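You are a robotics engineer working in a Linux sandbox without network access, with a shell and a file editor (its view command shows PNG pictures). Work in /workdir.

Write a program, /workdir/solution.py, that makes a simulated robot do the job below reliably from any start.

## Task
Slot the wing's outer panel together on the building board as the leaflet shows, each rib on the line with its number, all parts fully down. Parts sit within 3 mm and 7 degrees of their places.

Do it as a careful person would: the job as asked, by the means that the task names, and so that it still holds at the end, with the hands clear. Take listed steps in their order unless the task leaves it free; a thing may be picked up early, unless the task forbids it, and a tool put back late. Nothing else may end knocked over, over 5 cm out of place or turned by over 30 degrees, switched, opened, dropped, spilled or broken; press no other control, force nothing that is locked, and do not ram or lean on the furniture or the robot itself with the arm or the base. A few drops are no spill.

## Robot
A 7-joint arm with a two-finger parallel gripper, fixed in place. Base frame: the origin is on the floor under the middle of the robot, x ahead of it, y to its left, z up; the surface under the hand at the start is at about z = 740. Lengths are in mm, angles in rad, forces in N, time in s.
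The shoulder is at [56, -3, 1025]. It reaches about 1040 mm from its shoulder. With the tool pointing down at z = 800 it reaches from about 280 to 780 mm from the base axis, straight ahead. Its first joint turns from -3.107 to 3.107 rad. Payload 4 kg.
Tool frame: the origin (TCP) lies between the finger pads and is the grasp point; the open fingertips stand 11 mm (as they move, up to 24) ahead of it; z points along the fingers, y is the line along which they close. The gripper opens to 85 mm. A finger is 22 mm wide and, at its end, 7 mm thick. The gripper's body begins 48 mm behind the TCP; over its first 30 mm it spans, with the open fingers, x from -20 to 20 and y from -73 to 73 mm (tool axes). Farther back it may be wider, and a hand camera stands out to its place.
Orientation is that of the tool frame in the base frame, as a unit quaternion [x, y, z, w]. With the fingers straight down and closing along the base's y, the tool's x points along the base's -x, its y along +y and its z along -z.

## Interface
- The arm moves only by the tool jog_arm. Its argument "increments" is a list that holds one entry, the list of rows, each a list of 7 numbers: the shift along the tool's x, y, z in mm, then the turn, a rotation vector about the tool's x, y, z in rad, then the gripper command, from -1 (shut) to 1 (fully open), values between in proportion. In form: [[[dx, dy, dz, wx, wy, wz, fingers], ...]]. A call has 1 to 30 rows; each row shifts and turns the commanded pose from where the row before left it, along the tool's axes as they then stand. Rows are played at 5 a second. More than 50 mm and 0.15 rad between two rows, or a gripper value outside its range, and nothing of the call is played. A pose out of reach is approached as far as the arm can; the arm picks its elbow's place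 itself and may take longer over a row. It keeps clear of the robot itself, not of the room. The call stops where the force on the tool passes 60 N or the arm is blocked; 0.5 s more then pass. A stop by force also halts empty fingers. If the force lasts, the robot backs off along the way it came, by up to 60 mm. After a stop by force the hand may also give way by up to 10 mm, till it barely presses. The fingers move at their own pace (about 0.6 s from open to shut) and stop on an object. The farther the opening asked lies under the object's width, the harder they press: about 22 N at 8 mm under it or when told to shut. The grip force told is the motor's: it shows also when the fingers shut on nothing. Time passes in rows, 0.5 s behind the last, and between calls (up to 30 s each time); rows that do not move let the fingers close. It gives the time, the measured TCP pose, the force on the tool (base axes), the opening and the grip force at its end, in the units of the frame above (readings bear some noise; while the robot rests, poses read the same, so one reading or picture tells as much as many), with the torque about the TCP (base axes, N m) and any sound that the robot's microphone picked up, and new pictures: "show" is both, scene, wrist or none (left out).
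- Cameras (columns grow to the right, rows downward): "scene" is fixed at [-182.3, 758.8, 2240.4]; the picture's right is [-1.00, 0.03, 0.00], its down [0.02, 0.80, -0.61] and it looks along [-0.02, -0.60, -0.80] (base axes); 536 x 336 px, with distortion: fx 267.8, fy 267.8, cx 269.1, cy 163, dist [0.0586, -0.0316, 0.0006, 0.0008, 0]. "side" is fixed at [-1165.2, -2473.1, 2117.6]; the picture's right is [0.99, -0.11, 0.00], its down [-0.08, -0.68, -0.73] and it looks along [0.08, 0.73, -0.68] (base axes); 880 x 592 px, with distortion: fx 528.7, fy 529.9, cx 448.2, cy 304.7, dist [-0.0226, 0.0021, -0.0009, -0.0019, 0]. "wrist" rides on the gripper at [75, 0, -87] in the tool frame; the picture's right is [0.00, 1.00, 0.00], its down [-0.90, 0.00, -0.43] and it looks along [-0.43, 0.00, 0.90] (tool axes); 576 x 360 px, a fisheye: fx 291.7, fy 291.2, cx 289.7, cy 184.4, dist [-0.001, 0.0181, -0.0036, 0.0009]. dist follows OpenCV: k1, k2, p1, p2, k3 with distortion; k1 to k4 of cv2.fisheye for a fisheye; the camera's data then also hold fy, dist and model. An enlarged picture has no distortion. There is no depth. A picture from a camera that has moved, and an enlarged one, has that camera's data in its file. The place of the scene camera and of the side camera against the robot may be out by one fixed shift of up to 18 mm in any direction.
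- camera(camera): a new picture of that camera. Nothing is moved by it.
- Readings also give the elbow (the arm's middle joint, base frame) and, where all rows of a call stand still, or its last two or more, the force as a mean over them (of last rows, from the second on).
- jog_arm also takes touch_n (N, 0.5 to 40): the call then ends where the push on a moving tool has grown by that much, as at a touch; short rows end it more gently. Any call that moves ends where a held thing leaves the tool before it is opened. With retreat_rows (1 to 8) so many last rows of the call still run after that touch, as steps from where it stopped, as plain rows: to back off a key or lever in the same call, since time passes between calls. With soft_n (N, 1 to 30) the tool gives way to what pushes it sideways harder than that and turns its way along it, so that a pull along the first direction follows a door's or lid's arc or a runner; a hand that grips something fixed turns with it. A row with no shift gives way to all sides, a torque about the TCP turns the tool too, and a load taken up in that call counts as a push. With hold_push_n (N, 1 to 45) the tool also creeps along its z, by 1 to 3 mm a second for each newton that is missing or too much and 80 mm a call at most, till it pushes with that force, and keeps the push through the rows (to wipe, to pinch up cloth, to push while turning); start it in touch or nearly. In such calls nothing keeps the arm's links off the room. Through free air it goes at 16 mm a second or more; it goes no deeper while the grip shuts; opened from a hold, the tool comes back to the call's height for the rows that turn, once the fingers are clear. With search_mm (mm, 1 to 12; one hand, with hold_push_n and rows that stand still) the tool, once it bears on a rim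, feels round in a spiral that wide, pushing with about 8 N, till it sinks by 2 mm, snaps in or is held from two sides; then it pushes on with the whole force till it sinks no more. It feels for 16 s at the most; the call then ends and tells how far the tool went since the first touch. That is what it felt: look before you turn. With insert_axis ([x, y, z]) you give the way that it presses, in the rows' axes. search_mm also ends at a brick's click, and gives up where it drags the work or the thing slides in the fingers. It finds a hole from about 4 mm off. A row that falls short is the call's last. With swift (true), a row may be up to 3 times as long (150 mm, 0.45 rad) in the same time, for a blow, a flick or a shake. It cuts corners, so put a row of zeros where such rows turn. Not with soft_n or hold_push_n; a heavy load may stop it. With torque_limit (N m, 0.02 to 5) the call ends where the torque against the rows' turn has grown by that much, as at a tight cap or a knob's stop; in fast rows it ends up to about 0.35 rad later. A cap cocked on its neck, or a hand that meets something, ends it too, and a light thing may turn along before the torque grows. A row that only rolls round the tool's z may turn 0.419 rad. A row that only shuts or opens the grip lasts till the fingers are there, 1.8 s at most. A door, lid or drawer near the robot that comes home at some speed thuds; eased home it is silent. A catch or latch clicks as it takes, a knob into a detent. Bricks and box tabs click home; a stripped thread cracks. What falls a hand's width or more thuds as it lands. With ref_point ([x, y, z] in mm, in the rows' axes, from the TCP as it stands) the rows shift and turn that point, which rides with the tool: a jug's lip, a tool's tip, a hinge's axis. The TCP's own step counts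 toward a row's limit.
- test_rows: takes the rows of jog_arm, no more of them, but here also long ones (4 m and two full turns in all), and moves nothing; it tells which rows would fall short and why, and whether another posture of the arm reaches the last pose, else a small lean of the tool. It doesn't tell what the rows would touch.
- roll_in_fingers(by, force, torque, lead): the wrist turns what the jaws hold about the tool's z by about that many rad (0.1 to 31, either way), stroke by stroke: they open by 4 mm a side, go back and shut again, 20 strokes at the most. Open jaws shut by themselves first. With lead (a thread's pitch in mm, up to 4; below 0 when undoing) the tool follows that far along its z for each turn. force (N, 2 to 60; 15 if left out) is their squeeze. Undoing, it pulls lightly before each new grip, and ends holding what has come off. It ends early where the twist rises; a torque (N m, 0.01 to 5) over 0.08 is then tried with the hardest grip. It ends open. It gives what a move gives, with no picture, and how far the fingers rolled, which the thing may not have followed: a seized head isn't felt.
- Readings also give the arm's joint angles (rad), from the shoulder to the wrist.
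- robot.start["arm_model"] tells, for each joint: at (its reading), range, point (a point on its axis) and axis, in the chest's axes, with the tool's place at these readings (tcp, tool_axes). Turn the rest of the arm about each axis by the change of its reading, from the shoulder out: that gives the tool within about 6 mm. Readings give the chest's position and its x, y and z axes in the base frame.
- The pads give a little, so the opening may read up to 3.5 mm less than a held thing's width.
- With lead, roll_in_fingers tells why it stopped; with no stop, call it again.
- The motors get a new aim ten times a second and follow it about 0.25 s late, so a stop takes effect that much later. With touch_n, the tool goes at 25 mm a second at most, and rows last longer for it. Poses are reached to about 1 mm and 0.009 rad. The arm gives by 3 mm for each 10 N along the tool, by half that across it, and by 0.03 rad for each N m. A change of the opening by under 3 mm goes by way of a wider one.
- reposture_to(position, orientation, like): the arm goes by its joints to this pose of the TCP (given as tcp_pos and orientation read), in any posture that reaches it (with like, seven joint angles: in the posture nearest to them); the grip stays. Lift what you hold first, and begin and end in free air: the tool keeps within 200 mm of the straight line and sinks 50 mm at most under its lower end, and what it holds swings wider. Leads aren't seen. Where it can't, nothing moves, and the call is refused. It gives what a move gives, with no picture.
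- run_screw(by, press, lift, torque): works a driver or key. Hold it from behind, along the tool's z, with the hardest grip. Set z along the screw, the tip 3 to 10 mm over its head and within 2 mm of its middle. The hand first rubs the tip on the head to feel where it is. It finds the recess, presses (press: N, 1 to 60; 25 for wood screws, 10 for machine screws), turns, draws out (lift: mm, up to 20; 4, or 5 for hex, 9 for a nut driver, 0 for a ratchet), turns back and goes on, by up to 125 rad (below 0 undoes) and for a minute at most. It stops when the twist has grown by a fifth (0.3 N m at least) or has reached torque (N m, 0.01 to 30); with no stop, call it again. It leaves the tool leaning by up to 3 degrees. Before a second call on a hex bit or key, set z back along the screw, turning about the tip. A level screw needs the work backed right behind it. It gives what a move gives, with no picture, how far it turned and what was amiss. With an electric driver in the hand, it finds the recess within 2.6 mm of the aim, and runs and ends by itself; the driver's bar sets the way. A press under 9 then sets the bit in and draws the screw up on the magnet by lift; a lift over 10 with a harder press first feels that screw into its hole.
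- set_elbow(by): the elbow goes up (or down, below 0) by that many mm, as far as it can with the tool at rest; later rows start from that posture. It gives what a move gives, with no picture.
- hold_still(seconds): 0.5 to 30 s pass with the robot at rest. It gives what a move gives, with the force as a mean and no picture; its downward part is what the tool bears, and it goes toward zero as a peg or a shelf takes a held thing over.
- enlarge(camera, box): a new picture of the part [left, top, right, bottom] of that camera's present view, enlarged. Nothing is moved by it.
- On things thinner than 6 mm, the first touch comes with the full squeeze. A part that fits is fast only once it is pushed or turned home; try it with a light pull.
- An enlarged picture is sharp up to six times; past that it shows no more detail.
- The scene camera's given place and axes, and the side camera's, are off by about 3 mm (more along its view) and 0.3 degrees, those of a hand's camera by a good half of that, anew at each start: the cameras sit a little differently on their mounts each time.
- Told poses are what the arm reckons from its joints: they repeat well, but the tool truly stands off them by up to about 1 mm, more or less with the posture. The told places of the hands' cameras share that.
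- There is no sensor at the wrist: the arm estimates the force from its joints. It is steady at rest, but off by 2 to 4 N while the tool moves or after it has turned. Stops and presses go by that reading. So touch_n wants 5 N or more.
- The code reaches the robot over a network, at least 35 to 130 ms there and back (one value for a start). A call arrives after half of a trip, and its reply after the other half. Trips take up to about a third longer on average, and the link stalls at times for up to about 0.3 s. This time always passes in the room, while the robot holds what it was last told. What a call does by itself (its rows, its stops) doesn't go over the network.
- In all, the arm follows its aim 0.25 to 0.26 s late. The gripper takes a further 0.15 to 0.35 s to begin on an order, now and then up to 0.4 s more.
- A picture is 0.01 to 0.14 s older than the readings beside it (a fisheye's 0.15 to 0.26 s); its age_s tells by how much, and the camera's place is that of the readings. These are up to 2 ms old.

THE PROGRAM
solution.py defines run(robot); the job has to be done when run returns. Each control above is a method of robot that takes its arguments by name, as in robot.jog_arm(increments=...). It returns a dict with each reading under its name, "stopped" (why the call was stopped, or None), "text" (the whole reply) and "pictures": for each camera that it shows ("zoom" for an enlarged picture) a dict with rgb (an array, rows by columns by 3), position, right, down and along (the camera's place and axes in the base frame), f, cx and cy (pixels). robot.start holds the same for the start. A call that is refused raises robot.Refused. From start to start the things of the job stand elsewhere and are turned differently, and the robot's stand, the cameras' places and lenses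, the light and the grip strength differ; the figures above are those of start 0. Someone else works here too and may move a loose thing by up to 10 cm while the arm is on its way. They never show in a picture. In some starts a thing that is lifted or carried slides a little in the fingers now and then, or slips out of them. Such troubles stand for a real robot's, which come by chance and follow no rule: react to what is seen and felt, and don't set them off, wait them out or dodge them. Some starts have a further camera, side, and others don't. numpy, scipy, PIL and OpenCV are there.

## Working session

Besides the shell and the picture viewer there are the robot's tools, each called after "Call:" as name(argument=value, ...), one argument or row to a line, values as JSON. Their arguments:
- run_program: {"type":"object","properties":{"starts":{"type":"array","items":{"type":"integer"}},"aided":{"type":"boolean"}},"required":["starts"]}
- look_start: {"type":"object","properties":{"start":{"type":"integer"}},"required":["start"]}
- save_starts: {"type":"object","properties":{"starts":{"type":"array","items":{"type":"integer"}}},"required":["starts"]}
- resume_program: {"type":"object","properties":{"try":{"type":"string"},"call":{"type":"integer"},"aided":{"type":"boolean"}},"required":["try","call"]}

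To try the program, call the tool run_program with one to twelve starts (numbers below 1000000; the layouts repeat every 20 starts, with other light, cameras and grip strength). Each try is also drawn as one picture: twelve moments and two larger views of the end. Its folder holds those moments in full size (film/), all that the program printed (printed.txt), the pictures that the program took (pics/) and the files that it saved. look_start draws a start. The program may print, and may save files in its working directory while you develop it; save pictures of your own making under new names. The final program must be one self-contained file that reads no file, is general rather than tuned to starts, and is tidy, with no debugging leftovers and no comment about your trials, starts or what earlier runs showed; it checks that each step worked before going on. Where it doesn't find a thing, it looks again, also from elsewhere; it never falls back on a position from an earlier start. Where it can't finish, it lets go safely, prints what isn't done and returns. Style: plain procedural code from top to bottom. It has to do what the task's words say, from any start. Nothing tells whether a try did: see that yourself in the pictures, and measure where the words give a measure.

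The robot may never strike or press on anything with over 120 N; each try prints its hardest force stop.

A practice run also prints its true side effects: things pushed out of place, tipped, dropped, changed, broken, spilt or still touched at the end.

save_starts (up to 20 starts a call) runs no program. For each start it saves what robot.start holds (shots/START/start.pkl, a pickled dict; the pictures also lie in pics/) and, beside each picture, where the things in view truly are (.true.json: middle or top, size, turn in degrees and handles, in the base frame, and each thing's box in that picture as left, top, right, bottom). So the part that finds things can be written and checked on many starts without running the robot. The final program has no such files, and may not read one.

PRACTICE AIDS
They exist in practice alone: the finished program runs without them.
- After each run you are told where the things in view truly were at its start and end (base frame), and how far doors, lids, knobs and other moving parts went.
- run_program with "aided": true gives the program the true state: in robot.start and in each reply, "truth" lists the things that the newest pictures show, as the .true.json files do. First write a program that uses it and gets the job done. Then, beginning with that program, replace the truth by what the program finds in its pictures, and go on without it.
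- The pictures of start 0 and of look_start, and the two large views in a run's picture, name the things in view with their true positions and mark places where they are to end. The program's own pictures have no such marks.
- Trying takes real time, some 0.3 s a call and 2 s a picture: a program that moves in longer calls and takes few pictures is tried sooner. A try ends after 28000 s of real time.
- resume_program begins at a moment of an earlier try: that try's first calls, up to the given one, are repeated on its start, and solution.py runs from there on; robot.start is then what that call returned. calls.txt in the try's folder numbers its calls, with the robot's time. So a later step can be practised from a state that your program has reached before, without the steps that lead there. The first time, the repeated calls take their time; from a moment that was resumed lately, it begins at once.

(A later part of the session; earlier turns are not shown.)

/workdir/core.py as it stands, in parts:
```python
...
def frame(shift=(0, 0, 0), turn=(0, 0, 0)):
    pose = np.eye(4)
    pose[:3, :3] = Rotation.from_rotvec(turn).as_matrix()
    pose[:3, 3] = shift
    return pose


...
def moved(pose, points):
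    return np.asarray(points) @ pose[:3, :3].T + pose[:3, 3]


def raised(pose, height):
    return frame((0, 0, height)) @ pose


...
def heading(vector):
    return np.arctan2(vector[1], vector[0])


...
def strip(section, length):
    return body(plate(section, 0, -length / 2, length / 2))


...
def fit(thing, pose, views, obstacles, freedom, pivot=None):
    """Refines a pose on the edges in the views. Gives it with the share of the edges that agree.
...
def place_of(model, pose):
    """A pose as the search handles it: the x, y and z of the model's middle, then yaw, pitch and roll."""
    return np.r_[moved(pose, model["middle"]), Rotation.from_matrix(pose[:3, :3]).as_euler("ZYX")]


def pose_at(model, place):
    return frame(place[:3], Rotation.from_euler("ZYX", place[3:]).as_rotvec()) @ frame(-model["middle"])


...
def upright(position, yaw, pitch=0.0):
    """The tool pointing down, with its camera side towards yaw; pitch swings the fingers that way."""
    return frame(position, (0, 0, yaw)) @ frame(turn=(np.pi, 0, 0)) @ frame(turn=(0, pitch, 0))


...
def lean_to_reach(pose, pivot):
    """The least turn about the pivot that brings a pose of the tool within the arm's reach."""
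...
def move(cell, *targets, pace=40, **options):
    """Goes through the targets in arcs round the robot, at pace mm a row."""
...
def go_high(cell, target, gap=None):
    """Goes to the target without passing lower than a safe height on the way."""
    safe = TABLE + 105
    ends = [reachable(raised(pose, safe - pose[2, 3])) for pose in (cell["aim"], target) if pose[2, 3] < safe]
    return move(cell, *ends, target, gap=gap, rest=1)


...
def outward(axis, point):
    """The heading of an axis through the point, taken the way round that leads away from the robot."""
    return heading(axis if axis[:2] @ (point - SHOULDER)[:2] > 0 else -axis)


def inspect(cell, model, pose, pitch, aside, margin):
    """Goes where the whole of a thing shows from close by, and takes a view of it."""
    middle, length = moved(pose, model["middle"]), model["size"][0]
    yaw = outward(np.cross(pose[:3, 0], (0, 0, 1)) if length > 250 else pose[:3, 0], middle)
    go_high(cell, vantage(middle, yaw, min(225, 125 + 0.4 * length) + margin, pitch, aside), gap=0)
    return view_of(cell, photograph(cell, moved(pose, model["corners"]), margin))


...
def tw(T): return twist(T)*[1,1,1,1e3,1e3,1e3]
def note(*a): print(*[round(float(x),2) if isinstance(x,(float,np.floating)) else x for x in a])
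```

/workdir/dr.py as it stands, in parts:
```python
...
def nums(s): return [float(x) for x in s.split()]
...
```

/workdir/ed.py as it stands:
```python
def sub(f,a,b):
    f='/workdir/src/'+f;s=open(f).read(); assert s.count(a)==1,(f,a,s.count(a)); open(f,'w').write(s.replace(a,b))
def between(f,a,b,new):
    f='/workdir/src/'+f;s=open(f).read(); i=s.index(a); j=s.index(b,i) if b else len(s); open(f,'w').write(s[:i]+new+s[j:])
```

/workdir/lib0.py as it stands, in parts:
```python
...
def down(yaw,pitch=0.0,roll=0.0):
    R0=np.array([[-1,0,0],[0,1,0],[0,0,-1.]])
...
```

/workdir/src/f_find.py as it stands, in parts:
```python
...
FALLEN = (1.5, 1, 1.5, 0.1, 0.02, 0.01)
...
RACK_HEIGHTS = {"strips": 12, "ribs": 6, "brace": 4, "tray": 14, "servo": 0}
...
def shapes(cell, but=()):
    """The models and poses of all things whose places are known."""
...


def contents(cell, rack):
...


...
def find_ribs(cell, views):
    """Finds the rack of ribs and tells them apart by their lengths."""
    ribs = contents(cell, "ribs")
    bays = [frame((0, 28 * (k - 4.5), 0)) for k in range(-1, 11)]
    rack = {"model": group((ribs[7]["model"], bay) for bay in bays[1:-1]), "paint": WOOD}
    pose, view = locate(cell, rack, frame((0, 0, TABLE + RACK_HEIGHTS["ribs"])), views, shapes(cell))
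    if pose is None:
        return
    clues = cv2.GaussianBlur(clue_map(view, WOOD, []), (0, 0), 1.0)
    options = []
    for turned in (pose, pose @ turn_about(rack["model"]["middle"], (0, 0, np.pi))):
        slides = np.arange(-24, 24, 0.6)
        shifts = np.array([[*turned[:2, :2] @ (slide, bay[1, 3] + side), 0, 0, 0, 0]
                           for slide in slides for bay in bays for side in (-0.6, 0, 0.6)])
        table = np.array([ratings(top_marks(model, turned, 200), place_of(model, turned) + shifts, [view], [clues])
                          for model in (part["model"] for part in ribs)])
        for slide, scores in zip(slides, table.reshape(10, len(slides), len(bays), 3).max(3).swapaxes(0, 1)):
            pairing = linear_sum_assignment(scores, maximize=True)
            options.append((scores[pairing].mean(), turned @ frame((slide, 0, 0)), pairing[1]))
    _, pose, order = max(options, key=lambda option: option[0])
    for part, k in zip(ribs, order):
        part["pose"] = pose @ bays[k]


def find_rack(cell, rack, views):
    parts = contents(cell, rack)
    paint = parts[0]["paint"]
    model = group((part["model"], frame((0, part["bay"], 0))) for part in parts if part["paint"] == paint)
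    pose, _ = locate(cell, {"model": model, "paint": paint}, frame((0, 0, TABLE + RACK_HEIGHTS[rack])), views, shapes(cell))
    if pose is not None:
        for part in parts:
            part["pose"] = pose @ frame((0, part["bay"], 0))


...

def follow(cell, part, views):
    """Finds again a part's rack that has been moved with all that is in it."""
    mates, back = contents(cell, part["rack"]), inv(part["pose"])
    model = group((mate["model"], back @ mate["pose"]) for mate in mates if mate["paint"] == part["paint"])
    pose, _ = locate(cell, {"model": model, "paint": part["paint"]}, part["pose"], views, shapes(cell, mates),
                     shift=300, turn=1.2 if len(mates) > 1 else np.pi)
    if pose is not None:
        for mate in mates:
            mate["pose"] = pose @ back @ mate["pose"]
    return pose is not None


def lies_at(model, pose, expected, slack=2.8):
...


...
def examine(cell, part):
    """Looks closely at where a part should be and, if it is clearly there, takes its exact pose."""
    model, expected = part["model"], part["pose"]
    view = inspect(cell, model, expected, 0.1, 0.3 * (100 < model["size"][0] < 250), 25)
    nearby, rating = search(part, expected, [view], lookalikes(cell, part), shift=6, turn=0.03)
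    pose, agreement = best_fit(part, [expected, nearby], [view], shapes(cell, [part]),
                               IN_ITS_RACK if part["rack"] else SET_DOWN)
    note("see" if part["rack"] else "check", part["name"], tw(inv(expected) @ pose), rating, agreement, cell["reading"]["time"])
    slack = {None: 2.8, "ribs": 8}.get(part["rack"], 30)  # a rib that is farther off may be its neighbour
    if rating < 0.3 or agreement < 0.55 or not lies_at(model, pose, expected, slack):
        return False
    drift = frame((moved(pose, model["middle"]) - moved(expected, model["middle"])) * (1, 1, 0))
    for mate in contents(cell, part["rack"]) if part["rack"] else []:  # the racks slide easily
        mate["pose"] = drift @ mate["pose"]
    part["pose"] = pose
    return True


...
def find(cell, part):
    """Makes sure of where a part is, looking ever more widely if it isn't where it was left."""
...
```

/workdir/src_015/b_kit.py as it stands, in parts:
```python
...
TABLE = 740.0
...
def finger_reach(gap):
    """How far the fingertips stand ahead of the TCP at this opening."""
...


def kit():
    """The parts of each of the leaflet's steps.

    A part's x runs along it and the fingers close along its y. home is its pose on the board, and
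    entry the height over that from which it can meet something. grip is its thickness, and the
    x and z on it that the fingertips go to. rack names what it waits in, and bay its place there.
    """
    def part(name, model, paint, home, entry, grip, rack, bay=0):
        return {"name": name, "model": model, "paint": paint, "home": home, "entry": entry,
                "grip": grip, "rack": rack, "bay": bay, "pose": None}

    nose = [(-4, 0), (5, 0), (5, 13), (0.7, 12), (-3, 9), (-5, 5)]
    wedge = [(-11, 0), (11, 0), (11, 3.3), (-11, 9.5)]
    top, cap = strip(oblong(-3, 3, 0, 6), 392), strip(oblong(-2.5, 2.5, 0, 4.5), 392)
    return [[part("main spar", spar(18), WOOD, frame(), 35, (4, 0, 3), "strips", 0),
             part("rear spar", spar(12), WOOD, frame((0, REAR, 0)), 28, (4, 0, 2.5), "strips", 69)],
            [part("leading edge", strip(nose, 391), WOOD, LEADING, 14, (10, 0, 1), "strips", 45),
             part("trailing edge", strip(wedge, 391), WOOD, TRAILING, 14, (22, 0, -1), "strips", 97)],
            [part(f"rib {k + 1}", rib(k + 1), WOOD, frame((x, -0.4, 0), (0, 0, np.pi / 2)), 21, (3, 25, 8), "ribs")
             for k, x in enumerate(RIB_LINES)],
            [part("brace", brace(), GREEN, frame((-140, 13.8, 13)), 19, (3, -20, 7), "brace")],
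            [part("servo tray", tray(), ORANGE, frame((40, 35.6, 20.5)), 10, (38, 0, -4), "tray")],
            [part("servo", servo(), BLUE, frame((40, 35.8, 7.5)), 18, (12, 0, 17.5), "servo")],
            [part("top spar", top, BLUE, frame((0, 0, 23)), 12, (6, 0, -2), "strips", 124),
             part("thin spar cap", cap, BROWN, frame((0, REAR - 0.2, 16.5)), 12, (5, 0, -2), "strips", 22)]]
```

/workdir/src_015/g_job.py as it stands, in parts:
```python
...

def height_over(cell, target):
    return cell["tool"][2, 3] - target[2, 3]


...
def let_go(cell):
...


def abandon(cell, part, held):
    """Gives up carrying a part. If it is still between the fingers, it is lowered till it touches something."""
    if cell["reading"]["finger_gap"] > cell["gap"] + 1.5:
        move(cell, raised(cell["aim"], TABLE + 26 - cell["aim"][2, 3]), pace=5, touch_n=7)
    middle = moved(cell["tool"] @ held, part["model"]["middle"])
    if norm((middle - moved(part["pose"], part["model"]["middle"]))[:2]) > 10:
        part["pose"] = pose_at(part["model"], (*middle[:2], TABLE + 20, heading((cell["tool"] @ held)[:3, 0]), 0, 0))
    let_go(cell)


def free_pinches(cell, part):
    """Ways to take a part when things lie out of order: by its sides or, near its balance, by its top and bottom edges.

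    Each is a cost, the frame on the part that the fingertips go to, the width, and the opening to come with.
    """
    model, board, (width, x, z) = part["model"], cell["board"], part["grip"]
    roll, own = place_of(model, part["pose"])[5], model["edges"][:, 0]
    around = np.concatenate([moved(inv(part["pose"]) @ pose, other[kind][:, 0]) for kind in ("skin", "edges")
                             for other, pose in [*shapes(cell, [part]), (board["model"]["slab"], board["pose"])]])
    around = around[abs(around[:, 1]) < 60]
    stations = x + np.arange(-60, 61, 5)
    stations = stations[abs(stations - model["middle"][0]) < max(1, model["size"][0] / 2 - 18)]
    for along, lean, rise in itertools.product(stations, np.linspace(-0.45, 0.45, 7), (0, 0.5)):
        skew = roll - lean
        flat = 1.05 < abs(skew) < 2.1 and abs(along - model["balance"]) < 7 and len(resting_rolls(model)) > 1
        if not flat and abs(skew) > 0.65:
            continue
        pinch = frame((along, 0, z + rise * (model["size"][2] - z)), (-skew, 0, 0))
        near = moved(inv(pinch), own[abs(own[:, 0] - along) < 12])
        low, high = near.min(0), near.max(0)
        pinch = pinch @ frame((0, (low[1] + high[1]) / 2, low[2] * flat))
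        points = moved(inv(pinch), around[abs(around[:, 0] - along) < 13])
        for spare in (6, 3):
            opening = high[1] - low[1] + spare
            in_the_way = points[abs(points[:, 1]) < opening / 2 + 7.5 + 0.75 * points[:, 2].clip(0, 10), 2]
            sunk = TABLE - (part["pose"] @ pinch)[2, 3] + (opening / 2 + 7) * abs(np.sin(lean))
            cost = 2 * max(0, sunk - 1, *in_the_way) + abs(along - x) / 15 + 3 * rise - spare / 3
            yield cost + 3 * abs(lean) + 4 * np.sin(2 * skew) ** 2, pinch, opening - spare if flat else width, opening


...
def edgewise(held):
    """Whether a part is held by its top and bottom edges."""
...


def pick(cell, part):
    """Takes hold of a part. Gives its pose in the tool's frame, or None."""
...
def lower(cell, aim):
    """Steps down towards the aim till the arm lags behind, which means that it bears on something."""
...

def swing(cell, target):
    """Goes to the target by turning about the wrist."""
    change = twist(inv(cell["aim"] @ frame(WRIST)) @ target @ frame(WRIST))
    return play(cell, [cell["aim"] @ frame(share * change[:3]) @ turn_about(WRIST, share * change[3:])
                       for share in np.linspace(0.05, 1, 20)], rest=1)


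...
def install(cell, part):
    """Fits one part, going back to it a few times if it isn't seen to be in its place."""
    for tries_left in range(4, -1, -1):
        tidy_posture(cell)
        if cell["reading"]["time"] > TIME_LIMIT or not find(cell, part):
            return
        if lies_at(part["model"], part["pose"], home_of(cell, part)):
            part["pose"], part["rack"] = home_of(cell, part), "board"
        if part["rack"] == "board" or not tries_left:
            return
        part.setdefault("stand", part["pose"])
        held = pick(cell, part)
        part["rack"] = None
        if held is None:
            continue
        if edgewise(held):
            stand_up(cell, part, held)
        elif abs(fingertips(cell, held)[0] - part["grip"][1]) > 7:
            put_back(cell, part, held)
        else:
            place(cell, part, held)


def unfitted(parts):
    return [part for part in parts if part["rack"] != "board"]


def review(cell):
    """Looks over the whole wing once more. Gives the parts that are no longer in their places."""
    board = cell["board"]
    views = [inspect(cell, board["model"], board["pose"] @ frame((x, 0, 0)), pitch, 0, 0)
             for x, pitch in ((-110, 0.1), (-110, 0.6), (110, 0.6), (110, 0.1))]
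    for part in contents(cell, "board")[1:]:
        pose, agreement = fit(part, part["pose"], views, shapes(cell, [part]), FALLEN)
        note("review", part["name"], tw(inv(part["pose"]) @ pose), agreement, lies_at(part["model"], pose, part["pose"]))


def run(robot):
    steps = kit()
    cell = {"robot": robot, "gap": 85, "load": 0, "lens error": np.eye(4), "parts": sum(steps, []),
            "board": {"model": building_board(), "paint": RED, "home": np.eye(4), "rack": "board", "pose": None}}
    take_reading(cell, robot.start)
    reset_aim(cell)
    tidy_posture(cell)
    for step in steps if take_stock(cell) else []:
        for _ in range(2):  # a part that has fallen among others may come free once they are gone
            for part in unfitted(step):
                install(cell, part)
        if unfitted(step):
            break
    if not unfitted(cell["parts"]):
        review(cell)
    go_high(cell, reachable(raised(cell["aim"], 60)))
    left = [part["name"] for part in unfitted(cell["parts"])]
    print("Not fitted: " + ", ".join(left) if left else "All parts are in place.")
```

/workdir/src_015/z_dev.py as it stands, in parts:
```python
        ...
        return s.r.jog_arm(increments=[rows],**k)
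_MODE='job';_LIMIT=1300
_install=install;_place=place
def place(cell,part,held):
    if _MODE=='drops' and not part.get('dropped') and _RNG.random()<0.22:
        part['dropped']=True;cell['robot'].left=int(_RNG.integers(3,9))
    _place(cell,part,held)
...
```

```bash
cd /workdir && for r in runs/01[34]_start*; do grep -v " down \|SHORT\|EVENT" $r/notes.txt | grep -B1 -A2 "flipped" | sed -E 's/ +/ /g' | cut -c1-100 | sed "s/^/${r:14} /"; done | grep -v "\-\-$" | head -70
```

```text
2 [67] grasp [-0.2 0. 0.6] -2.0 [ 0. -6.1 16.1 -1.6] 36.11
2 [70] flipped 11.6 [0.112, 0.55, 1.089, 1.286, 1.719, 1.229, -0.232]
2 [70] put back -0.37
2 [71] check servo [-9.7 2.2 -0.8 -5.9 5.7 51.2] 0.59 0.72 495.5
3 [23] grasp [ 0.3 -0.1 -0.5] 3.34 [35. 2. 14.3 1.6] 31.59
3 [26] flipped 2.9 [0.764, 0.476, -0.616, 1.248, -1.662, 1.391, 0.141]
3 [26] put back 3.55
3 [27] check rib 1 [-0.1 0.9 -0.4 0.5 -3.4 3. ] 0.75 0.88 214.3
3 [36] grasp [-0.5 1. 0.6] -1.05 [ 0. -2.3 5.9 -1.5] 18.2
3 [39] flipped 0.0 [0.784, 1.047, -1.897, 1.232, -0.632, 0.663, -0.138]
3 [40] check rear spar [ 0.3 -0.5 0. -0.4 1. -9.4] 0.29 0.17 322.4
3 [43] study rear spar [ 5.7 44.2 74.6 42.6 38.5 39.4 68. ]
3 [43] grasp [ 0.1 -0.2 0. ] -1.97 [ 0. -2.2 5.9 -1.5] 18.15
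3 [46] flipped 1.2 [0.764, 0.93, -1.707, 1.237, -0.962, 0.775, 0.045]
3 [47] check rear spar [ 0.2 1.1 -0.5 -1.1 8.9 2.3] 0.25 0.27 377.4
3 [50] study rear spar [16. 49. 37.9 41.1 48.5 35.5 33.3]
4 [54] grasp [0.1 0.1 0.5] -1.84 [25. 1.5 14.5 1.6] 35.0
4 [57] flipped 2.8 [0.342, 0.73, -1.347, 1.236, -1.152, 1.009, 0.072]
4 [57] put back -0.65
4 [58] check rib 4 [ 0.7 2.8 -0.5 0.5 -1.2 -2.7] 0.72 0.9 395.6grep: warning: stray \ before -
```

```bash
cd /workdir && python3 - <<'F'
from ed import *
sub('b_kit.py','''x and z on it that the fingertips go to. rack names what it waits in, and bay its place there.
    """''','''x and z on it that the fingertips go to. store names the rack that it comes in, and bay its place
    there. rack tells where it is now: in its store, on the "board", or None while it is loose.
    """''')
sub('b_kit.py','''    def part(name, model, paint, home, entry, grip, rack, bay=0):''','''    def part(name, model, paint, home, entry, grip, store, bay=0):''')
sub('b_kit.py','''"grip": grip, "rack": rack, "bay": bay, "pose": None}''','''"grip": grip, "store": store, "rack": store, "bay": bay, "pose": None}''')
sub('f_find.py','''def follow(cell, part, views):''','''def shift_rack(cell, rack, change):
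    """Keeps up with a rack that has moved: the parts in it, and the places where others stood in it."""
    for part in cell["parts"]:
        if part["store"] == rack:
            key = "pose" if part["rack"] == rack else "stand"
            part[key] = change @ part[key]


def follow(cell, part, views):''')
sub('f_find.py','''        for mate in mates:
            mate["pose"] = pose @ back @ mate["pose"]
''','''        shift_rack(cell, part["rack"], pose @ back)
''')
sub('f_find.py','''    drift = frame((moved(pose, model["middle"]) - moved(expected, model["middle"])) * (1, 1, 0))
    for mate in contents(cell, part["rack"]) if part["rack"] else []:  # the racks slide easily
        mate["pose"] = drift @ mate["pose"]
    part["pose"] = pose
''','''    if part["rack"]:
        shift_rack(cell, part["rack"], frame((moved(pose, model["middle"]) - moved(expected, model["middle"])) * (1, 1, 0)))
    part["pose"] = pose
''')
sub('g_job.py','''    middle = moved(cell["tool"] @ held, part["model"]["middle"])
    if norm((middle - moved(part["pose"], part["model"]["middle"]))[:2]) > 10:
        part["pose"] = pose_at(part["model"], (*middle[:2], TABLE + 20, heading((cell["tool"] @ held)[:3, 0]), 0, 0))
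    let_go(cell)
''','''    was, now = (place_of(part["model"], pose) for pose in (part["pose"], cell["tool"] @ held))
    if norm((now - was)[:2]) > 10:
        spot = now if still_held else (was + now) / 2
        part["pose"] = pose_at(part["model"], (*spot[:2], TABLE + 20, now[3], 0, 0))
    let_go(cell)


def surfaces(cell, but):
    """Points all over the board and the parts."""
    board = cell["board"]
    return np.concatenate([moved(pose, model[kind][:, 0]) for kind in ("skin", "edges")
                           for model, pose in [*shapes(cell, but), (board["model"]["slab"], board["pose"])]])
''')
sub('g_job.py','''    if cell["reading"]["finger_gap"] > cell["gap"] + 1.5:
        move(cell, raised(cell["aim"], TABLE''','''    still_held = cell["reading"]["finger_gap"] > cell["gap"] + 1.5
    if still_held:
        move(cell, raised(cell["aim"], TABLE''')
sub('g_job.py','''    model, board, (width, x, z) = part["model"], cell["board"], part["grip"]
''','''    model, (width, x, z) = part["model"], part["grip"]
''')
sub('g_job.py','''    around = np.concatenate([moved(inv(part["pose"]) @ pose, other[kind][:, 0]) for kind in ("skin", "edges")
                             for other, pose in [*shapes(cell, [part]), (board["model"]["slab"], board["pose"])]])
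''','''    around = moved(inv(part["pose"]), surfaces(cell, [part]))
''')
sub('g_job.py','''def swing(cell, target):''','''def slide_clear(cell, part):
    """Makes room for the fingers beside a part that lies flat, by sliding it to and fro under their tips.

    It keeps off the board and what is built on it; a rack that is in the way gives a little.
    """
    model, pose = part["model"], part["pose"]
    spot = moved(pose, (model["balance"], *model["middle"][1:]))
    yaw = outward(np.cross(pose[:3, 0], (0, 0, 1)), spot)
    across = frame(spot, (0, 0, yaw))
    own = moved(inv(across) @ pose, model["corners"])
    low, high = own.min(0), own.max(0)
    fixed = moved(inv(across), surfaces(cell, unfitted(cell["parts"])))
    walls = np.r_[fixed[(fixed[:, 1] > low[1]) & (fixed[:, 1] < high[1]) & (fixed[:, 2] > low[2] + 2), 0], -99, 99]
    left, right = walls[walls < 0].max() - min(low[0], -11) + 1, walls[walls > 0].min() - max(high[0], 11) - 1
    note("slide", low, high, left, right)
    if high[2] - low[2] > 16 or right - left < 12:
        return
    stroke = min(19, (right - left) / 2)
    middle = np.clip(0, left + stroke, right - stroke)
    target = upright(spot + (0, 0, high[2] + finger_reach(0)), yaw)
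    target = lean_to_reach(raised(target, 35), spot) @ target
    go_high(cell, raised(target, 35), gap=0)
    height = lower(cell, target)
    if height < 3:
        for shift in (middle + stroke, middle - stroke, middle):
            move(cell, frame(shift * across[:3, 0]) @ raised(target, height - 2.5), pace=3, touch_n=15)
    move(cell, raised(cell["aim"], 35), pace=15)
    part["pose"] = frame(middle * across[:3, 0]) @ pose
    for rack in RACK_HEIGHTS:
        for other in contents(cell, rack)[:1]:
            find(cell, other)


def swing(cell, target):''')
sub('g_job.py','''        held = pick(cell, part)
        part["rack"] = None
        if held is None:
            continue
        if edgewise(held):''','''        held = pick(cell, part)
        part["rack"] = None
        if held is None:
            if tries_left % 2 and not lies_at(part["model"], part["pose"], part["stand"], 8):
                slide_clear(cell, part)
        elif edgewise(held):''')
sub('g_job.py','''def unfitted(parts):
    return [part for part in parts if part["rack"] != "board"]


''','')
sub('g_job.py','''def height_over(cell, target):''','''def unfitted(parts):
    return [part for part in parts if part["rack"] != "board"]


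def height_over(cell, target):''')
between('g_job.py','def review(cell):','def run(robot):','''def review(cell):
    """Looks over the whole wing once more. The two lower spars hardly show, but the ribs hold them down."""
    board = cell["board"]
    views = [inspect(cell, board["model"], board["pose"] @ frame((x, 0, 0)), pitch, 0, 0)
             for x, pitch in ((-110, 0.1), (-110, 0.6), (110, 0.6), (110, 0.1))]
    for part in cell["parts"][2:]:
        pose, agreement = fit(part, part["pose"], views, shapes(cell, [part]), FALLEN)
        note("review", part["name"], tw(inv(part["pose"]) @ pose), agreement, lies_at(part["model"], pose, part["pose"], 4))
        if agreement < 0.4 or not lies_at(part["model"], pose, part["pose"], 4):
            part["rack"] = None


''')
F
grep -n '"stand"' src/*.py
```

```text
src/f_find.py:145:            key = "pose" if part["rack"] == rack else "stand"
src/g_job.py:178:    target = raised(part["stand"], max(0, -fingertips(cell, held)[2])) @ inv(held)
src/g_job.py:181:        part["pose"] = part["stand"]
src/g_job.py:313:        part.setdefault("stand", part["pose"])
src/g_job.py:317:            if tries_left % 2 and not lies_at(part["model"], part["pose"], part["stand"], 8):
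```

```bash
cd /workdir && python3 - <<'F'
from ed import *
sub('f_find.py','''            key = "pose" if part["rack"] == rack else "stand"
            part[key] = change @ part[key]
''','''            part["stand"] = change @ part["stand"]
        if part["rack"] == rack:
            part["pose"] = part["stand"]
''')
sub('f_find.py','''        part["pose"] = pose @ bays[k]''','''        part["pose"] = part["stand"] = pose @ bays[k]''')
sub('f_find.py','''            part["pose"] = pose @ frame((0, part["bay"], 0))''','''            part["pose"] = part["stand"] = pose @ frame((0, part["bay"], 0))''')
sub('f_find.py','''        shift_rack(cell, part["rack"], frame((moved(pose, model["middle"]) - moved(expected, model["middle"])) * (1, 1, 0)))
''','''        drift = moved(pose, model["middle"]) - moved(expected, model["middle"])
        shift_rack(cell, part["rack"], frame(drift * (1, 1, 0)))
        part["stand"] = pose
''')
sub('f_find.py','''        part["pose"] = pose
    return agreement > 0.55''','''        part["pose"], part["rack"] = pose, None
    return agreement > 0.55''')
sub('g_job.py','''        part.setdefault("stand", part["pose"])
''','')
sub('g_job.py','range(4, -1, -1)','range(5, -1, -1)')
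sub('g_job.py','if tries_left % 2 and not','if tries_left % 2 == 0 and not')
sub('b_kit.py','''there. rack tells where it is now: in its store, on the "board", or None while it is loose.''','''there; stand will be its pose there. rack tells where it is now: in its store, on the "board", or,
    while it is loose, None.''')
sub('z_dev.py',"_MODE='job';_LIMIT=1300","_MODE='drops';_LIMIT=1900")
sub('z_dev.py',"_RNG.integers(3,9)","_RNG.integers(3,12)")
sub('z_dev.py',"<0.22","<0.25")
F
./build.sh; cat dr.py
```

```text
import re,sys,glob
def nums(s): return [float(x) for x in s.split()]
for d in sorted(glob.glob(f'runs/{sys.argv[1]}*'),key=lambda x:int(x.split('start')[1])):
    o=[];print('==',d[5:]);tr=False
    for l in open(d+'/notes.txt'):
        m=re.match(r'\[(\d+)\] (\w+) ?(.*)',l)
        if not m: continue
        n,k,r=m.groups();B=re.findall(r'\[([^\[\]]*)\]',r)
        if k=='see':
            if tr: print('  ',' '.join(o))
            o=[f'[{n}]'+r.split('[')[0].strip()+':'];tr=False
        if k=='DROP': o.append('DROP');tr=True
        if k=='study':
            tr=True
            if max(nums(B[0]))<35:o.append(f'[{n}]none')
        if k=='studied': v=nums(B[0]);o.append(f'[{n}]S(z{v[2]:.0f} p{v[4]:.0f} r{v[5]:.0f} a{r.split()[-2]})')
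        if k=='hunt': o.append('hunt'+r.split()[-1])
        if k=='grasp' and tr: v=nums(B[1]);o.append(f'G(short{-nums(B[0])[2]:.1f} c{r.split("]")[1].split()[0]} x{v[0]:.0f} z{v[2]:.0f} sk{v[3]})')
        if k in('missed','flipped'): o.append(f'[{n}]'+k+r.split()[0]);tr=True
        if k=='no': o.append('nofree');tr=True
        if k=='put': o.append('put'+r.split()[-1])
        if k=='seated' and (tr or abs(float(r.split()[-1]))>1.8): o.append('seat'+r.split()[-1]);tr=True
        if k=='RESULT': o.append('=> '+re.sub(r'\s+',' ',r));tr=True
        if k=='EVENT' and 'left' in r: o.append(f'[{n}]LEFT');tr=True
        if k in('Traceback','refused','limit'): o.append(k);tr=True
    if tr: print('  ',' '.join(o))
```

```bash
cd /workdir && python3 - <<'F'
s=open('dr.py').read()
s=s.replace("        if k=='put':","""        if k=='slide': o.append(f'[{n}]SLIDE(h{nums(B[1])[2]-nums(B[0])[2]:.0f},'+','.join(f'{float(x):.0f}' for x in r.split()[-2:])+')');tr=True
        if k=='TROUBLE': o.append('lost' if 'lost' in r else '?');tr=True
        if k=='locate' and tr: o.append('follow'+r.split()[-1])
        if k=='cpu': o.append(f'END[{n}]');tr=True
        if k=='put':""").replace("o.append(f'[{n}]none')","pass").replace("o.append(f'[{n}]LEFT')","o.append('L')")
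s=s.replace("print('==',d[5:])","print('==',d[5:],open(d+'/printed.txt').read().strip()[:60])")
open('dr.py','w').write(s)
F
```

```text
(no output)
```

Call:
run_program(
  starts=[51,60,62,63,64,65,66,73],
  aided=true,
)

```text
start 51: the program ran to its end; ended at 192 s after 96 calls; force stops 0; side effects: none; picture: runs/017_start51/film.png
truly, at the start (base frame, mm): main spar middle [192.0, 422.0, 761.0], turned -44.0 degrees; thin spar cap middle [208.0, 438.0, 754.0], turned -44.0 degrees; leading edge middle [223.0, 454.0, 758.0], turned -44.0 degrees; rear spar middle [240.0, 472.0, 758.0], turned -44.0 degrees; trailing edge middle [259.0, 492.0, 757.0], turned -44.0 degrees; top spar middle [278.0, 512.0, 755.0], turned -44.0 degrees; wing rib middle [565.0, 406.0, 761.0], turned -43.0 degrees; wing rib middle [583.0, 383.0, 761.0], turned -43.0 degrees; wing rib middle [609.0, 370.0, 761.0], turned -43.0 degrees; wing rib middle [625.0, 347.0, 761.0], turned -43.0 degrees; wing rib middle [643.0, 324.0, 761.0], turned -43.0 degrees; wing rib middle [668.0, 311.0, 761.0], turned -43.0 degrees; wing rib middle [686.0, 288.0, 761.0], turned -43.0 degrees; wing rib middle [710.0, 273.0, 761.0], turned -43.0 degrees; wing rib middle [725.0, 248.0, 761.0], turned -43.0 degrees; wing rib middle [748.0, 232.0, 761.0], turned -43.0 degrees
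truly, at the end (base frame, mm): main spar middle [343.0, 589.0, 764.0], turned -45.0 degrees; thin spar cap middle [208.0, 438.0, 754.0], turned -44.0 degrees; leading edge middle [224.0, 454.0, 758.0], turned -44.0 degrees; rear spar middle [336.0, 568.0, 757.0], turned -45.0 degrees; trailing edge middle [259.0, 492.0, 757.0], turned -44.0 degrees; top spar middle [278.0, 512.0, 755.0], turned -43.0 degrees; wing rib middle [565.0, 406.0, 761.0], turned -43.0 degrees; wing rib middle [583.0, 383.0, 761.0], turned -43.0 degrees; wing rib middle [609.0, 370.0, 761.0], turned -43.0 degrees; wing rib middle [625.0, 347.0, 761.0], turned -43.0 degrees; wing rib middle [643.0, 324.0, 761.0], turned -43.0 degrees; wing rib middle [668.0, 311.0, 761.0], turned -43.0 degrees; wing rib middle [686.0, 288.0, 761.0], turned -43.0 degrees; wing rib middle [710.0, 273.0, 761.0], turned -43.0 degrees; wing rib middle [725.0, 248.0, 761.0], turned -43.0 degrees; wing rib middle [748.0, 232.0, 761.0], turned -43.0 degrees
Not fitted: rear spar, leading edge, trailing edge, rib 1, rib 2, rib 3, rib 4, rib 5, rib 6, rib 7, rib 8, rib 9, rib 10, brace, servo tray, servo, top spar, thin spar cap

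start 60: the program ran to its end; ended at 997 s after 620 calls; force stops 0; side effects: none; picture: runs/017_start60/film.png
truly, at the start (base frame, mm): main spar middle [301.0, 111.0, 761.0], turned -90.0 degrees; thin spar cap middle [323.0, 111.0, 754.0], turned -90.0 degrees; leading edge middle [346.0, 111.0, 758.0], turned -90.0 degrees; rear spar middle [370.0, 111.0, 758.0], turned -90.0 degrees; trailing edge middle [398.0, 112.0, 757.0], turned -90.0 degrees; top spar middle [425.0, 112.0, 755.0], turned -90.0 degrees; wing rib middle [535.0, -215.0, 761.0], turned -79.0 degrees; wing rib middle [536.0, -244.0, 761.0], turned -79.0 degrees; wing rib middle [549.0, -270.0, 761.0], turned -79.0 degrees; wing rib middle [549.0, -298.0, 761.0], turned -79.0 degrees; wing rib middle [550.0, -326.0, 761.0], turned -79.0 degrees; wing rib middle [563.0, -352.0, 761.0], turned -79.0 degrees; wing rib middle [564.0, -381.0, 761.0], turned -79.0 degrees; wing rib middle [574.0, -407.0, 761.0], turned -79.0 degrees; wing rib middle [572.0, -436.0, 761.0], turned -79.0 degrees; wing rib middle [582.0, -463.0, 761.0], turned -79.0 degrees
truly, at the end (base frame, mm): main spar middle [509.0, 74.0, 764.0], turned -90.0 degrees; thin spar cap middle [572.0, 74.0, 774.0], turned -90.0 degrees; leading edge middle [467.0, 74.0, 761.0], turned -88.0 degrees; rear spar middle [571.0, 74.0, 761.0], turned -90.0 degrees; trailing edge middle [628.0, 74.0, 760.0], turned -95.0 degrees; top spar middle [510.0, 75.0, 781.0], turned -90.0 degrees; wing rib middle [546.0, 134.0, 769.0], turned -90.0 degrees; wing rib middle [542.0, -26.0, 769.0], turned -90.0 degrees; wing rib middle [549.0, 254.0, 769.0], turned -90.0 degrees; wing rib middle [544.0, 54.0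, 769.0], turned -90.0 degrees; wing rib middle [540.0, -106.0, 769.0], turned -90.0 degrees; wing rib middle [547.0, 174.0, 769.0], turned -90.0 degrees; wing rib middle [543.0, 14.0, 769.0], turned -90.0 degrees; wing rib middle [548.0, 214.0, 769.0], turned -90.0 degrees; wing rib middle [541.0, -66.0, 769.0], turned -90.0 degrees; wing rib middle [545.0, 94.0, 769.0], turned -90.0 degrees
All parts are in place.

start 62: the program ran to its end; ended at 1630 s after 907 calls; force stops 0; side effects: none; picture: runs/017_start62/film.png
truly, at the start (base frame, mm): main spar middle [289.0, 195.0, 761.0], turned -91.0 degrees; thin spar cap middle [311.0, 195.0, 754.0], turned -91.0 degrees; leading edge middle [334.0, 194.0, 758.0], turned -91.0 degrees; rear spar middle [358.0, 194.0, 758.0], turned -91.0 degrees; trailing edge middle [386.0, 193.0, 757.0], turned -91.0 degrees; top spar middle [413.0, 193.0, 755.0], turned -91.0 degrees; wing rib middle [507.0, -104.0, 761.0], turned -81.0 degrees; wing rib middle [507.0, -133.0, 761.0], turned -81.0 degrees; wing rib middle [520.0, -159.0, 761.0], turned -81.0 degrees; wing rib middle [519.0, -188.0, 761.0], turned -81.0 degrees; wing rib middle [519.0, -216.0, 761.0], turned -81.0 degrees; wing rib middle [531.0, -242.0, 761.0], turned -81.0 degrees; wing rib middle [531.0, -271.0, 761.0], turned -81.0 degrees; wing rib middle [542.0, -297.0, 761.0], turned -81.0 degrees; wing rib middle [539.0, -326.0, 761.0], turned -81.0 degrees; wing rib middle [547.0, -353.0, 761.0], turned -81.0 degrees
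truly, at the end (base frame, mm): main spar middle [509.0, 174.0, 764.0], turned -90.0 degrees; thin spar cap middle [572.0, 174.0, 774.0], turned -90.0 degrees; leading edge middle [467.0, 174.0, 761.0], turned -88.0 degrees; rear spar middle [571.0, 174.0, 761.0], turned -90.0 degrees; trailing edge middle [628.0, 174.0, 760.0], turned -95.0 degrees; top spar middle [510.0, 174.0, 781.0], turned -90.0 degrees; wing rib middle [546.0, 234.0, 769.0], turned -90.0 degrees; wing rib middle [542.0, 74.0, 769.0], turned -90.0 degrees; wing rib middle [550.0, 354.0, 769.0], turned -90.0 degrees; wing rib middle [544.0, 154.0, 769.0], turned -90.0 degrees; wing rib middle [540.0, -6.0, 769.0], turned -90.0 degrees; wing rib middle [547.0, 274.0, 769.0], turned -90.0 degrees; wing rib middle [543.0, 114.0, 769.0], turned -90.0 degrees; wing rib middle [549.0, 314.0, 769.0], turned -90.0 degrees; wing rib middle [541.0, 34.0, 769.0], turned -90.0 degrees; wing rib middle [545.0, 194.0, 769.0], turned -90.0 degrees
All parts are in place.

start 63: the program ran to its end; ended at 990 s after 639 calls; force stops 0; side effects: none; picture: runs/017_start63/film.png
truly, at the start (base frame, mm): main spar middle [43.0, 438.0, 761.0], turned -43.0 degrees; thin spar cap middle [58.0, 454.0, 754.0], turned -43.0 degrees; leading edge middle [74.0, 471.0, 758.0], turned -43.0 degrees; rear spar middle [90.0, 489.0, 758.0], turned -43.0 degrees; trailing edge middle [109.0, 509.0, 757.0], turned -43.0 degrees; top spar middle [127.0, 529.0, 755.0], turned -43.0 degrees; wing rib middle [405.0, 455.0, 761.0], turned -55.0 degrees; wing rib middle [418.0, 429.0, 761.0], turned -55.0 degrees; wing rib middle [440.0, 411.0, 761.0], turned -55.0 degrees; wing rib middle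 [452.0, 385.0, 761.0], turned -55.0 degrees; wing rib middle [464.0, 359.0, 761.0], turned -55.0 degrees; wing rib middle [486.0, 341.0, 761.0], turned -55.0 degrees; wing rib middle [499.0, 315.0, 761.0], turned -55.0 degrees; wing rib middle [520.0, 296.0, 761.0], turned -55.0 degrees; wing rib middle [529.0, 268.0, 761.0], turned -55.0 degrees; wing rib middle [549.0, 248.0, 761.0], turned -55.0 degrees
truly, at the end (base frame, mm): main spar middle [201.0, 589.0, 764.0], turned -45.0 degrees; thin spar cap middle [58.0, 454.0, 754.0], turned -43.0 degrees; leading edge middle [74.0, 471.0, 758.0], turned -43.0 degrees; rear spar middle [189.0, 690.0, 776.0], turned 135.0 degrees; trailing edge middle [109.0, 510.0, 757.0], turned -43.0 degrees; top spar middle [128.0, 530.0, 755.0], turned -43.0 degrees; wing rib middle [405.0, 455.0, 761.0], turned -55.0 degrees; wing rib middle [418.0, 429.0, 761.0], turned -55.0 degrees; wing rib middle [440.0, 411.0, 761.0], turned -55.0 degrees; wing rib middle [452.0, 385.0, 761.0], turned -55.0 degrees; wing rib middle [464.0, 359.0, 761.0], turned -55.0 degrees; wing rib middle [486.0, 341.0, 761.0], turned -55.0 degrees; wing rib middle [499.0, 315.0, 761.0], turned -55.0 degrees; wing rib middle [520.0, 296.0, 761.0], turned -55.0 degrees; wing rib middle [529.0, 268.0, 761.0], turned -55.0 degrees; wing rib middle [549.0, 248.0, 761.0], turned -55.0 degrees
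Not fitted: rear spar, leading edge, trailing edge, rib 1, rib 2, rib 3, rib 4, rib 5, rib 6, rib 7, rib 8, rib 9, rib 10, brace, servo tray, servo, top spar, thin spar cap

start 64: the program ran to its end; ended at 930 s after 553 calls; force stops 0; side effects: none; picture: runs/017_start64/film.png
truly, at the start (base frame, mm): main spar middle [169.0, 326.0, 761.0], turned -45.0 degrees; thin spar cap middle [185.0, 341.0, 754.0], turned -45.0 degrees; leading edge middle [201.0, 357.0, 758.0], turned -45.0 degrees; rear spar middle [218.0, 375.0, 758.0], turned -45.0 degrees; trailing edge middle [237.0, 394.0, 757.0], turned -45.0 degrees; top spar middle [257.0, 414.0, 755.0], turned -45.0 degrees; wing rib middle [511.0, 299.0, 761.0], turned -43.0 degrees; wing rib middle [528.0, 277.0, 761.0], turned -43.0 degrees; wing rib middle [554.0, 263.0, 761.0], turned -43.0 degrees; wing rib middle [571.0, 240.0, 761.0], turned -43.0 degrees; wing rib middle [589.0, 218.0, 761.0], turned -43.0 degrees; wing rib middle [614.0, 205.0, 761.0], turned -43.0 degrees; wing rib middle [632.0, 183.0, 761.0], turned -43.0 degrees; wing rib middle [656.0, 168.0, 761.0], turned -43.0 degrees; wing rib middle [672.0, 143.0, 761.0], turned -43.0 degrees; wing rib middle [695.0, 127.0, 761.0], turned -43.0 degrees
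truly, at the end (base frame, mm): main spar middle [307.0, 483.0, 764.0], turned 135.0 degrees; thin spar cap middle [352.0, 527.0, 774.0], turned -45.0 degrees; leading edge middle [278.0, 453.0, 761.0], turned -43.0 degrees; rear spar middle [351.0, 527.0, 761.0], turned -45.0 degrees; trailing edge middle [392.0, 566.0, 760.0], turned -50.0 degrees; top spar middle [308.0, 483.0, 781.0], turned -45.0 degrees; wing rib middle [291.0, 551.0, 769.0], turned -45.0 degrees; wing rib middle [401.0, 435.0, 769.0], turned -45.0 degrees; wing rib middle [209.0, 639.0, 769.0], turned -45.0 degrees; wing rib middle [346.0, 493.0, 769.0], turned -45.0 degrees; wing rib middle [456.0, 377.0, 769.0], turned -45.0 degrees; wing rib middle [263.0, 581.0, 769.0], turned -45.0 degrees; wing rib middle [374.0, 464.0, 769.0], turned -45.0 degrees; wing rib middle [236.0, 610.0, 769.0], turned -45.0 degrees; wing rib middle [428.0, 406.0, 769.0], turned -45.0 degrees; wing rib middle [318.0, 523.0, 769.0], turned -45.0 degrees
All parts are in place.

start 65: the program ran to its end; ended at 532 s after 294 calls; force stops 0; side effects: none; picture: runs/017_start65/film.png
truly, at the start (base frame, mm): main spar middle [112.0, 435.0, 761.0], turned -45.0 degrees; thin spar cap middle [128.0, 450.0, 754.0], turned -45.0 degrees; leading edge middle [144.0, 466.0, 758.0], turned -45.0 degrees; rear spar middle [161.0, 483.0, 758.0], turned -45.0 degrees; trailing edge middle [181.0, 503.0, 757.0], turned -45.0 degrees; top spar middle [200.0, 522.0, 755.0], turned -45.0 degrees; wing rib middle [500.0, 458.0, 761.0], turned -59.0 degrees; wing rib middle [511.0, 431.0, 761.0], turned -59.0 degrees; wing rib middle [532.0, 411.0, 761.0], turned -59.0 degrees; wing rib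 middle [542.0, 385.0, 761.0], turned -59.0 degrees; wing rib middle [552.0, 358.0, 761.0], turned -59.0 degrees; wing rib middle [574.0, 338.0, 761.0], turned -59.0 degrees; wing rib middle [584.0, 312.0, 761.0], turned -59.0 degrees; wing rib middle [603.0, 291.0, 761.0], turned -59.0 degrees; wing rib middle [611.0, 263.0, 761.0], turned -59.0 degrees; wing rib middle [630.0, 241.0, 761.0], turned -59.0 degrees
truly, at the end (base frame, mm): main spar middle [272.0, 589.0, 764.0], turned -45.0 degrees; thin spar cap middle [107.0, 431.0, 754.0], turned -46.0 degrees; leading edge middle [242.0, 560.0, 761.0], turned -43.0 degrees; rear spar middle [316.0, 633.0, 761.0], turned -45.0 degrees; trailing edge middle [217.0, 537.0, 741.0], turned -45.0 degrees; top spar middle [179.0, 501.0, 755.0], turned -46.0 degrees; wing rib middle [500.0, 458.0, 761.0], turned -59.0 degrees; wing rib middle [511.0, 431.0, 761.0], turned -59.0 degrees; wing rib middle [532.0, 411.0, 761.0], turned -59.0 degrees; wing rib middle [542.0, 385.0, 761.0], turned -59.0 degrees; wing rib middle [552.0, 358.0, 761.0], turned -59.0 degrees; wing rib middle [574.0, 338.0, 761.0], turned -59.0 degrees; wing rib middle [584.0, 312.0, 761.0], turned -59.0 degrees; wing rib middle [603.0, 291.0, 761.0], turned -59.0 degrees; wing rib middle [611.0, 263.0, 761.0], turned -59.0 degrees; wing rib middle [630.0, 241.0, 761.0], turned -59.0 degrees
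Not fitted: trailing edge, rib 1, rib 2, rib 3, rib 4, rib 5, rib 6, rib 7, rib 8, rib 9, rib 10, brace, servo tray, servo, top spar, thin spar cap

start 66: the program ran to its end; ended at 1315 s after 687 calls; force stops 0; side effects: none; picture: runs/017_start66/film.png
truly, at the start (base frame, mm): main spar middle [77.0, 412.0, 761.0], turned -44.0 degrees; thin spar cap middle [92.0, 428.0, 754.0], turned -44.0 degrees; leading edge middle [108.0, 444.0, 758.0], turned -44.0 degrees; rear spar middle [125.0, 462.0, 758.0], turned -44.0 degrees; trailing edge middle [144.0, 482.0, 757.0], turned -44.0 degrees; top spar middle [163.0, 501.0, 755.0], turned -44.0 degrees; wing rib middle [459.0, 427.0, 761.0], turned -49.0 degrees; wing rib middle [474.0, 403.0, 761.0], turned -49.0 degrees; wing rib middle [498.0, 387.0, 761.0], turned -49.0 degrees; wing rib middle [512.0, 362.0, 761.0], turned -49.0 degrees; wing rib middle [527.0, 338.0, 761.0], turned -49.0 degrees; wing rib middle [551.0, 321.0, 761.0], turned -49.0 degrees; wing rib middle [566.0, 297.0, 761.0], turned -49.0 degrees; wing rib middle [588.0, 280.0, 761.0], turned -49.0 degrees; wing rib middle [601.0, 253.0, 761.0], turned -49.0 degrees; wing rib middle [622.0, 235.0, 761.0], turned -49.0 degrees
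truly, at the end (base frame, mm): main spar middle [237.0, 553.0, 764.0], turned -45.0 degrees; thin spar cap middle [93.0, 428.0, 754.0], turned -44.0 degrees; leading edge middle [207.0, 524.0, 761.0], turned -43.0 degrees; rear spar middle [281.0, 597.0, 761.0], turned -45.0 degrees; trailing edge middle [321.0, 638.0, 760.0], turned -50.0 degrees; top spar middle [164.0, 503.0, 755.0], turned -44.0 degrees; wing rib middle [220.0, 622.0, 769.0], turned -45.0 degrees; wing rib middle [330.0, 506.0, 769.0], turned -45.0 degrees; wing rib middle [138.0, 709.0, 769.0], turned -45.0 degrees; wing rib middle [275.0, 564.0, 769.0], turned -45.0 degrees; wing rib middle [386.0, 448.0, 769.0], turned -45.0 degrees; wing rib middle [193.0, 651.0, 769.0], turned -45.0 degrees; wing rib middle [441.0, 424.0, 752.0], turned -139.0 degrees; wing rib middle [165.0, 680.0, 769.0], turned -45.0 degrees; wing rib middle [358.0, 477.0, 769.0], turned -45.0 degrees; wing rib middle [248.0, 593.0, 769.0], turned -45.0 degrees
Not fitted: rib 7, brace, servo tray, servo, top spar, thin spar cap

start 73: the program ran to its end; ended at 823 s after 511 calls; force stops 0; side effects: none; picture: runs/017_start73/film.png
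truly, at the start (base frame, mm): main spar middle [59.0, 422.0, 761.0], turned -45.0 degrees; thin spar cap middle [75.0, 438.0, 754.0], turned -45.0 degrees; leading edge middle [91.0, 454.0, 758.0], turned -45.0 degrees; rear spar middle [109.0, 471.0, 758.0], turned -45.0 degrees; trailing edge middle [128.0, 490.0, 757.0], turned -45.0 degrees; top spar middle [148.0, 509.0, 755.0], turned -45.0 degrees; wing rib middle [375.0, 435.0, 761.0], turned -40.0 degrees; wing rib middle [394.0, 413.0, 761.0], turned -40.0 degrees; wing rib middle [420.0, 402.0, 761.0], turned -40.0 degrees; wing rib middle [438.0, 379.0, 761.0], turned -40.0 degrees; wing rib middle [457.0, 358.0, 761.0], turned -40.0 degrees; wing rib middle [484.0, 346.0, 761.0], turned -40.0 degrees; wing rib middle [502.0, 325.0, 761.0], turned -40.0 degrees; wing rib middle [528.0, 311.0, 761.0], turned -40.0 degrees; wing rib middle [544.0, 288.0, 761.0], turned -40.0 degrees; wing rib middle [569.0, 273.0, 761.0], turned -40.0 degrees
truly, at the end (base frame, mm): main spar middle [201.0, 589.0, 764.0], turned -45.0 degrees; thin spar cap middle [245.0, 633.0, 774.0], turned -45.0 degrees; leading edge middle [171.0, 559.0, 761.0], turned -43.0 degrees; rear spar middle [245.0, 633.0, 761.0], turned -45.0 degrees; trailing edge middle [285.0, 673.0, 760.0], turned -50.0 degrees; top spar middle [201.0, 589.0, 781.0], turned -45.0 degrees; wing rib middle [185.0, 657.0, 769.0], turned -45.0 degrees; wing rib middle [295.0, 541.0, 769.0], turned -45.0 degrees; wing rib middle [102.0, 745.0, 769.0], turned -45.0 degrees; wing rib middle [239.0, 599.0, 769.0], turned -45.0 degrees; wing rib middle [350.0, 483.0, 769.0], turned -45.0 degrees; wing rib middle [157.0, 686.0, 769.0], turned -45.0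 degrees; wing rib middle [267.0, 570.0, 769.0], turned -45.0 degrees; wing rib middle [129.0, 715.0, 769.0], turned -45.0 degrees; wing rib middle [322.0, 512.0, 769.0], turned -45.0 degrees; wing rib middle [212.0, 628.0, 769.0], turned -45.0 degrees
All parts are in place.
```

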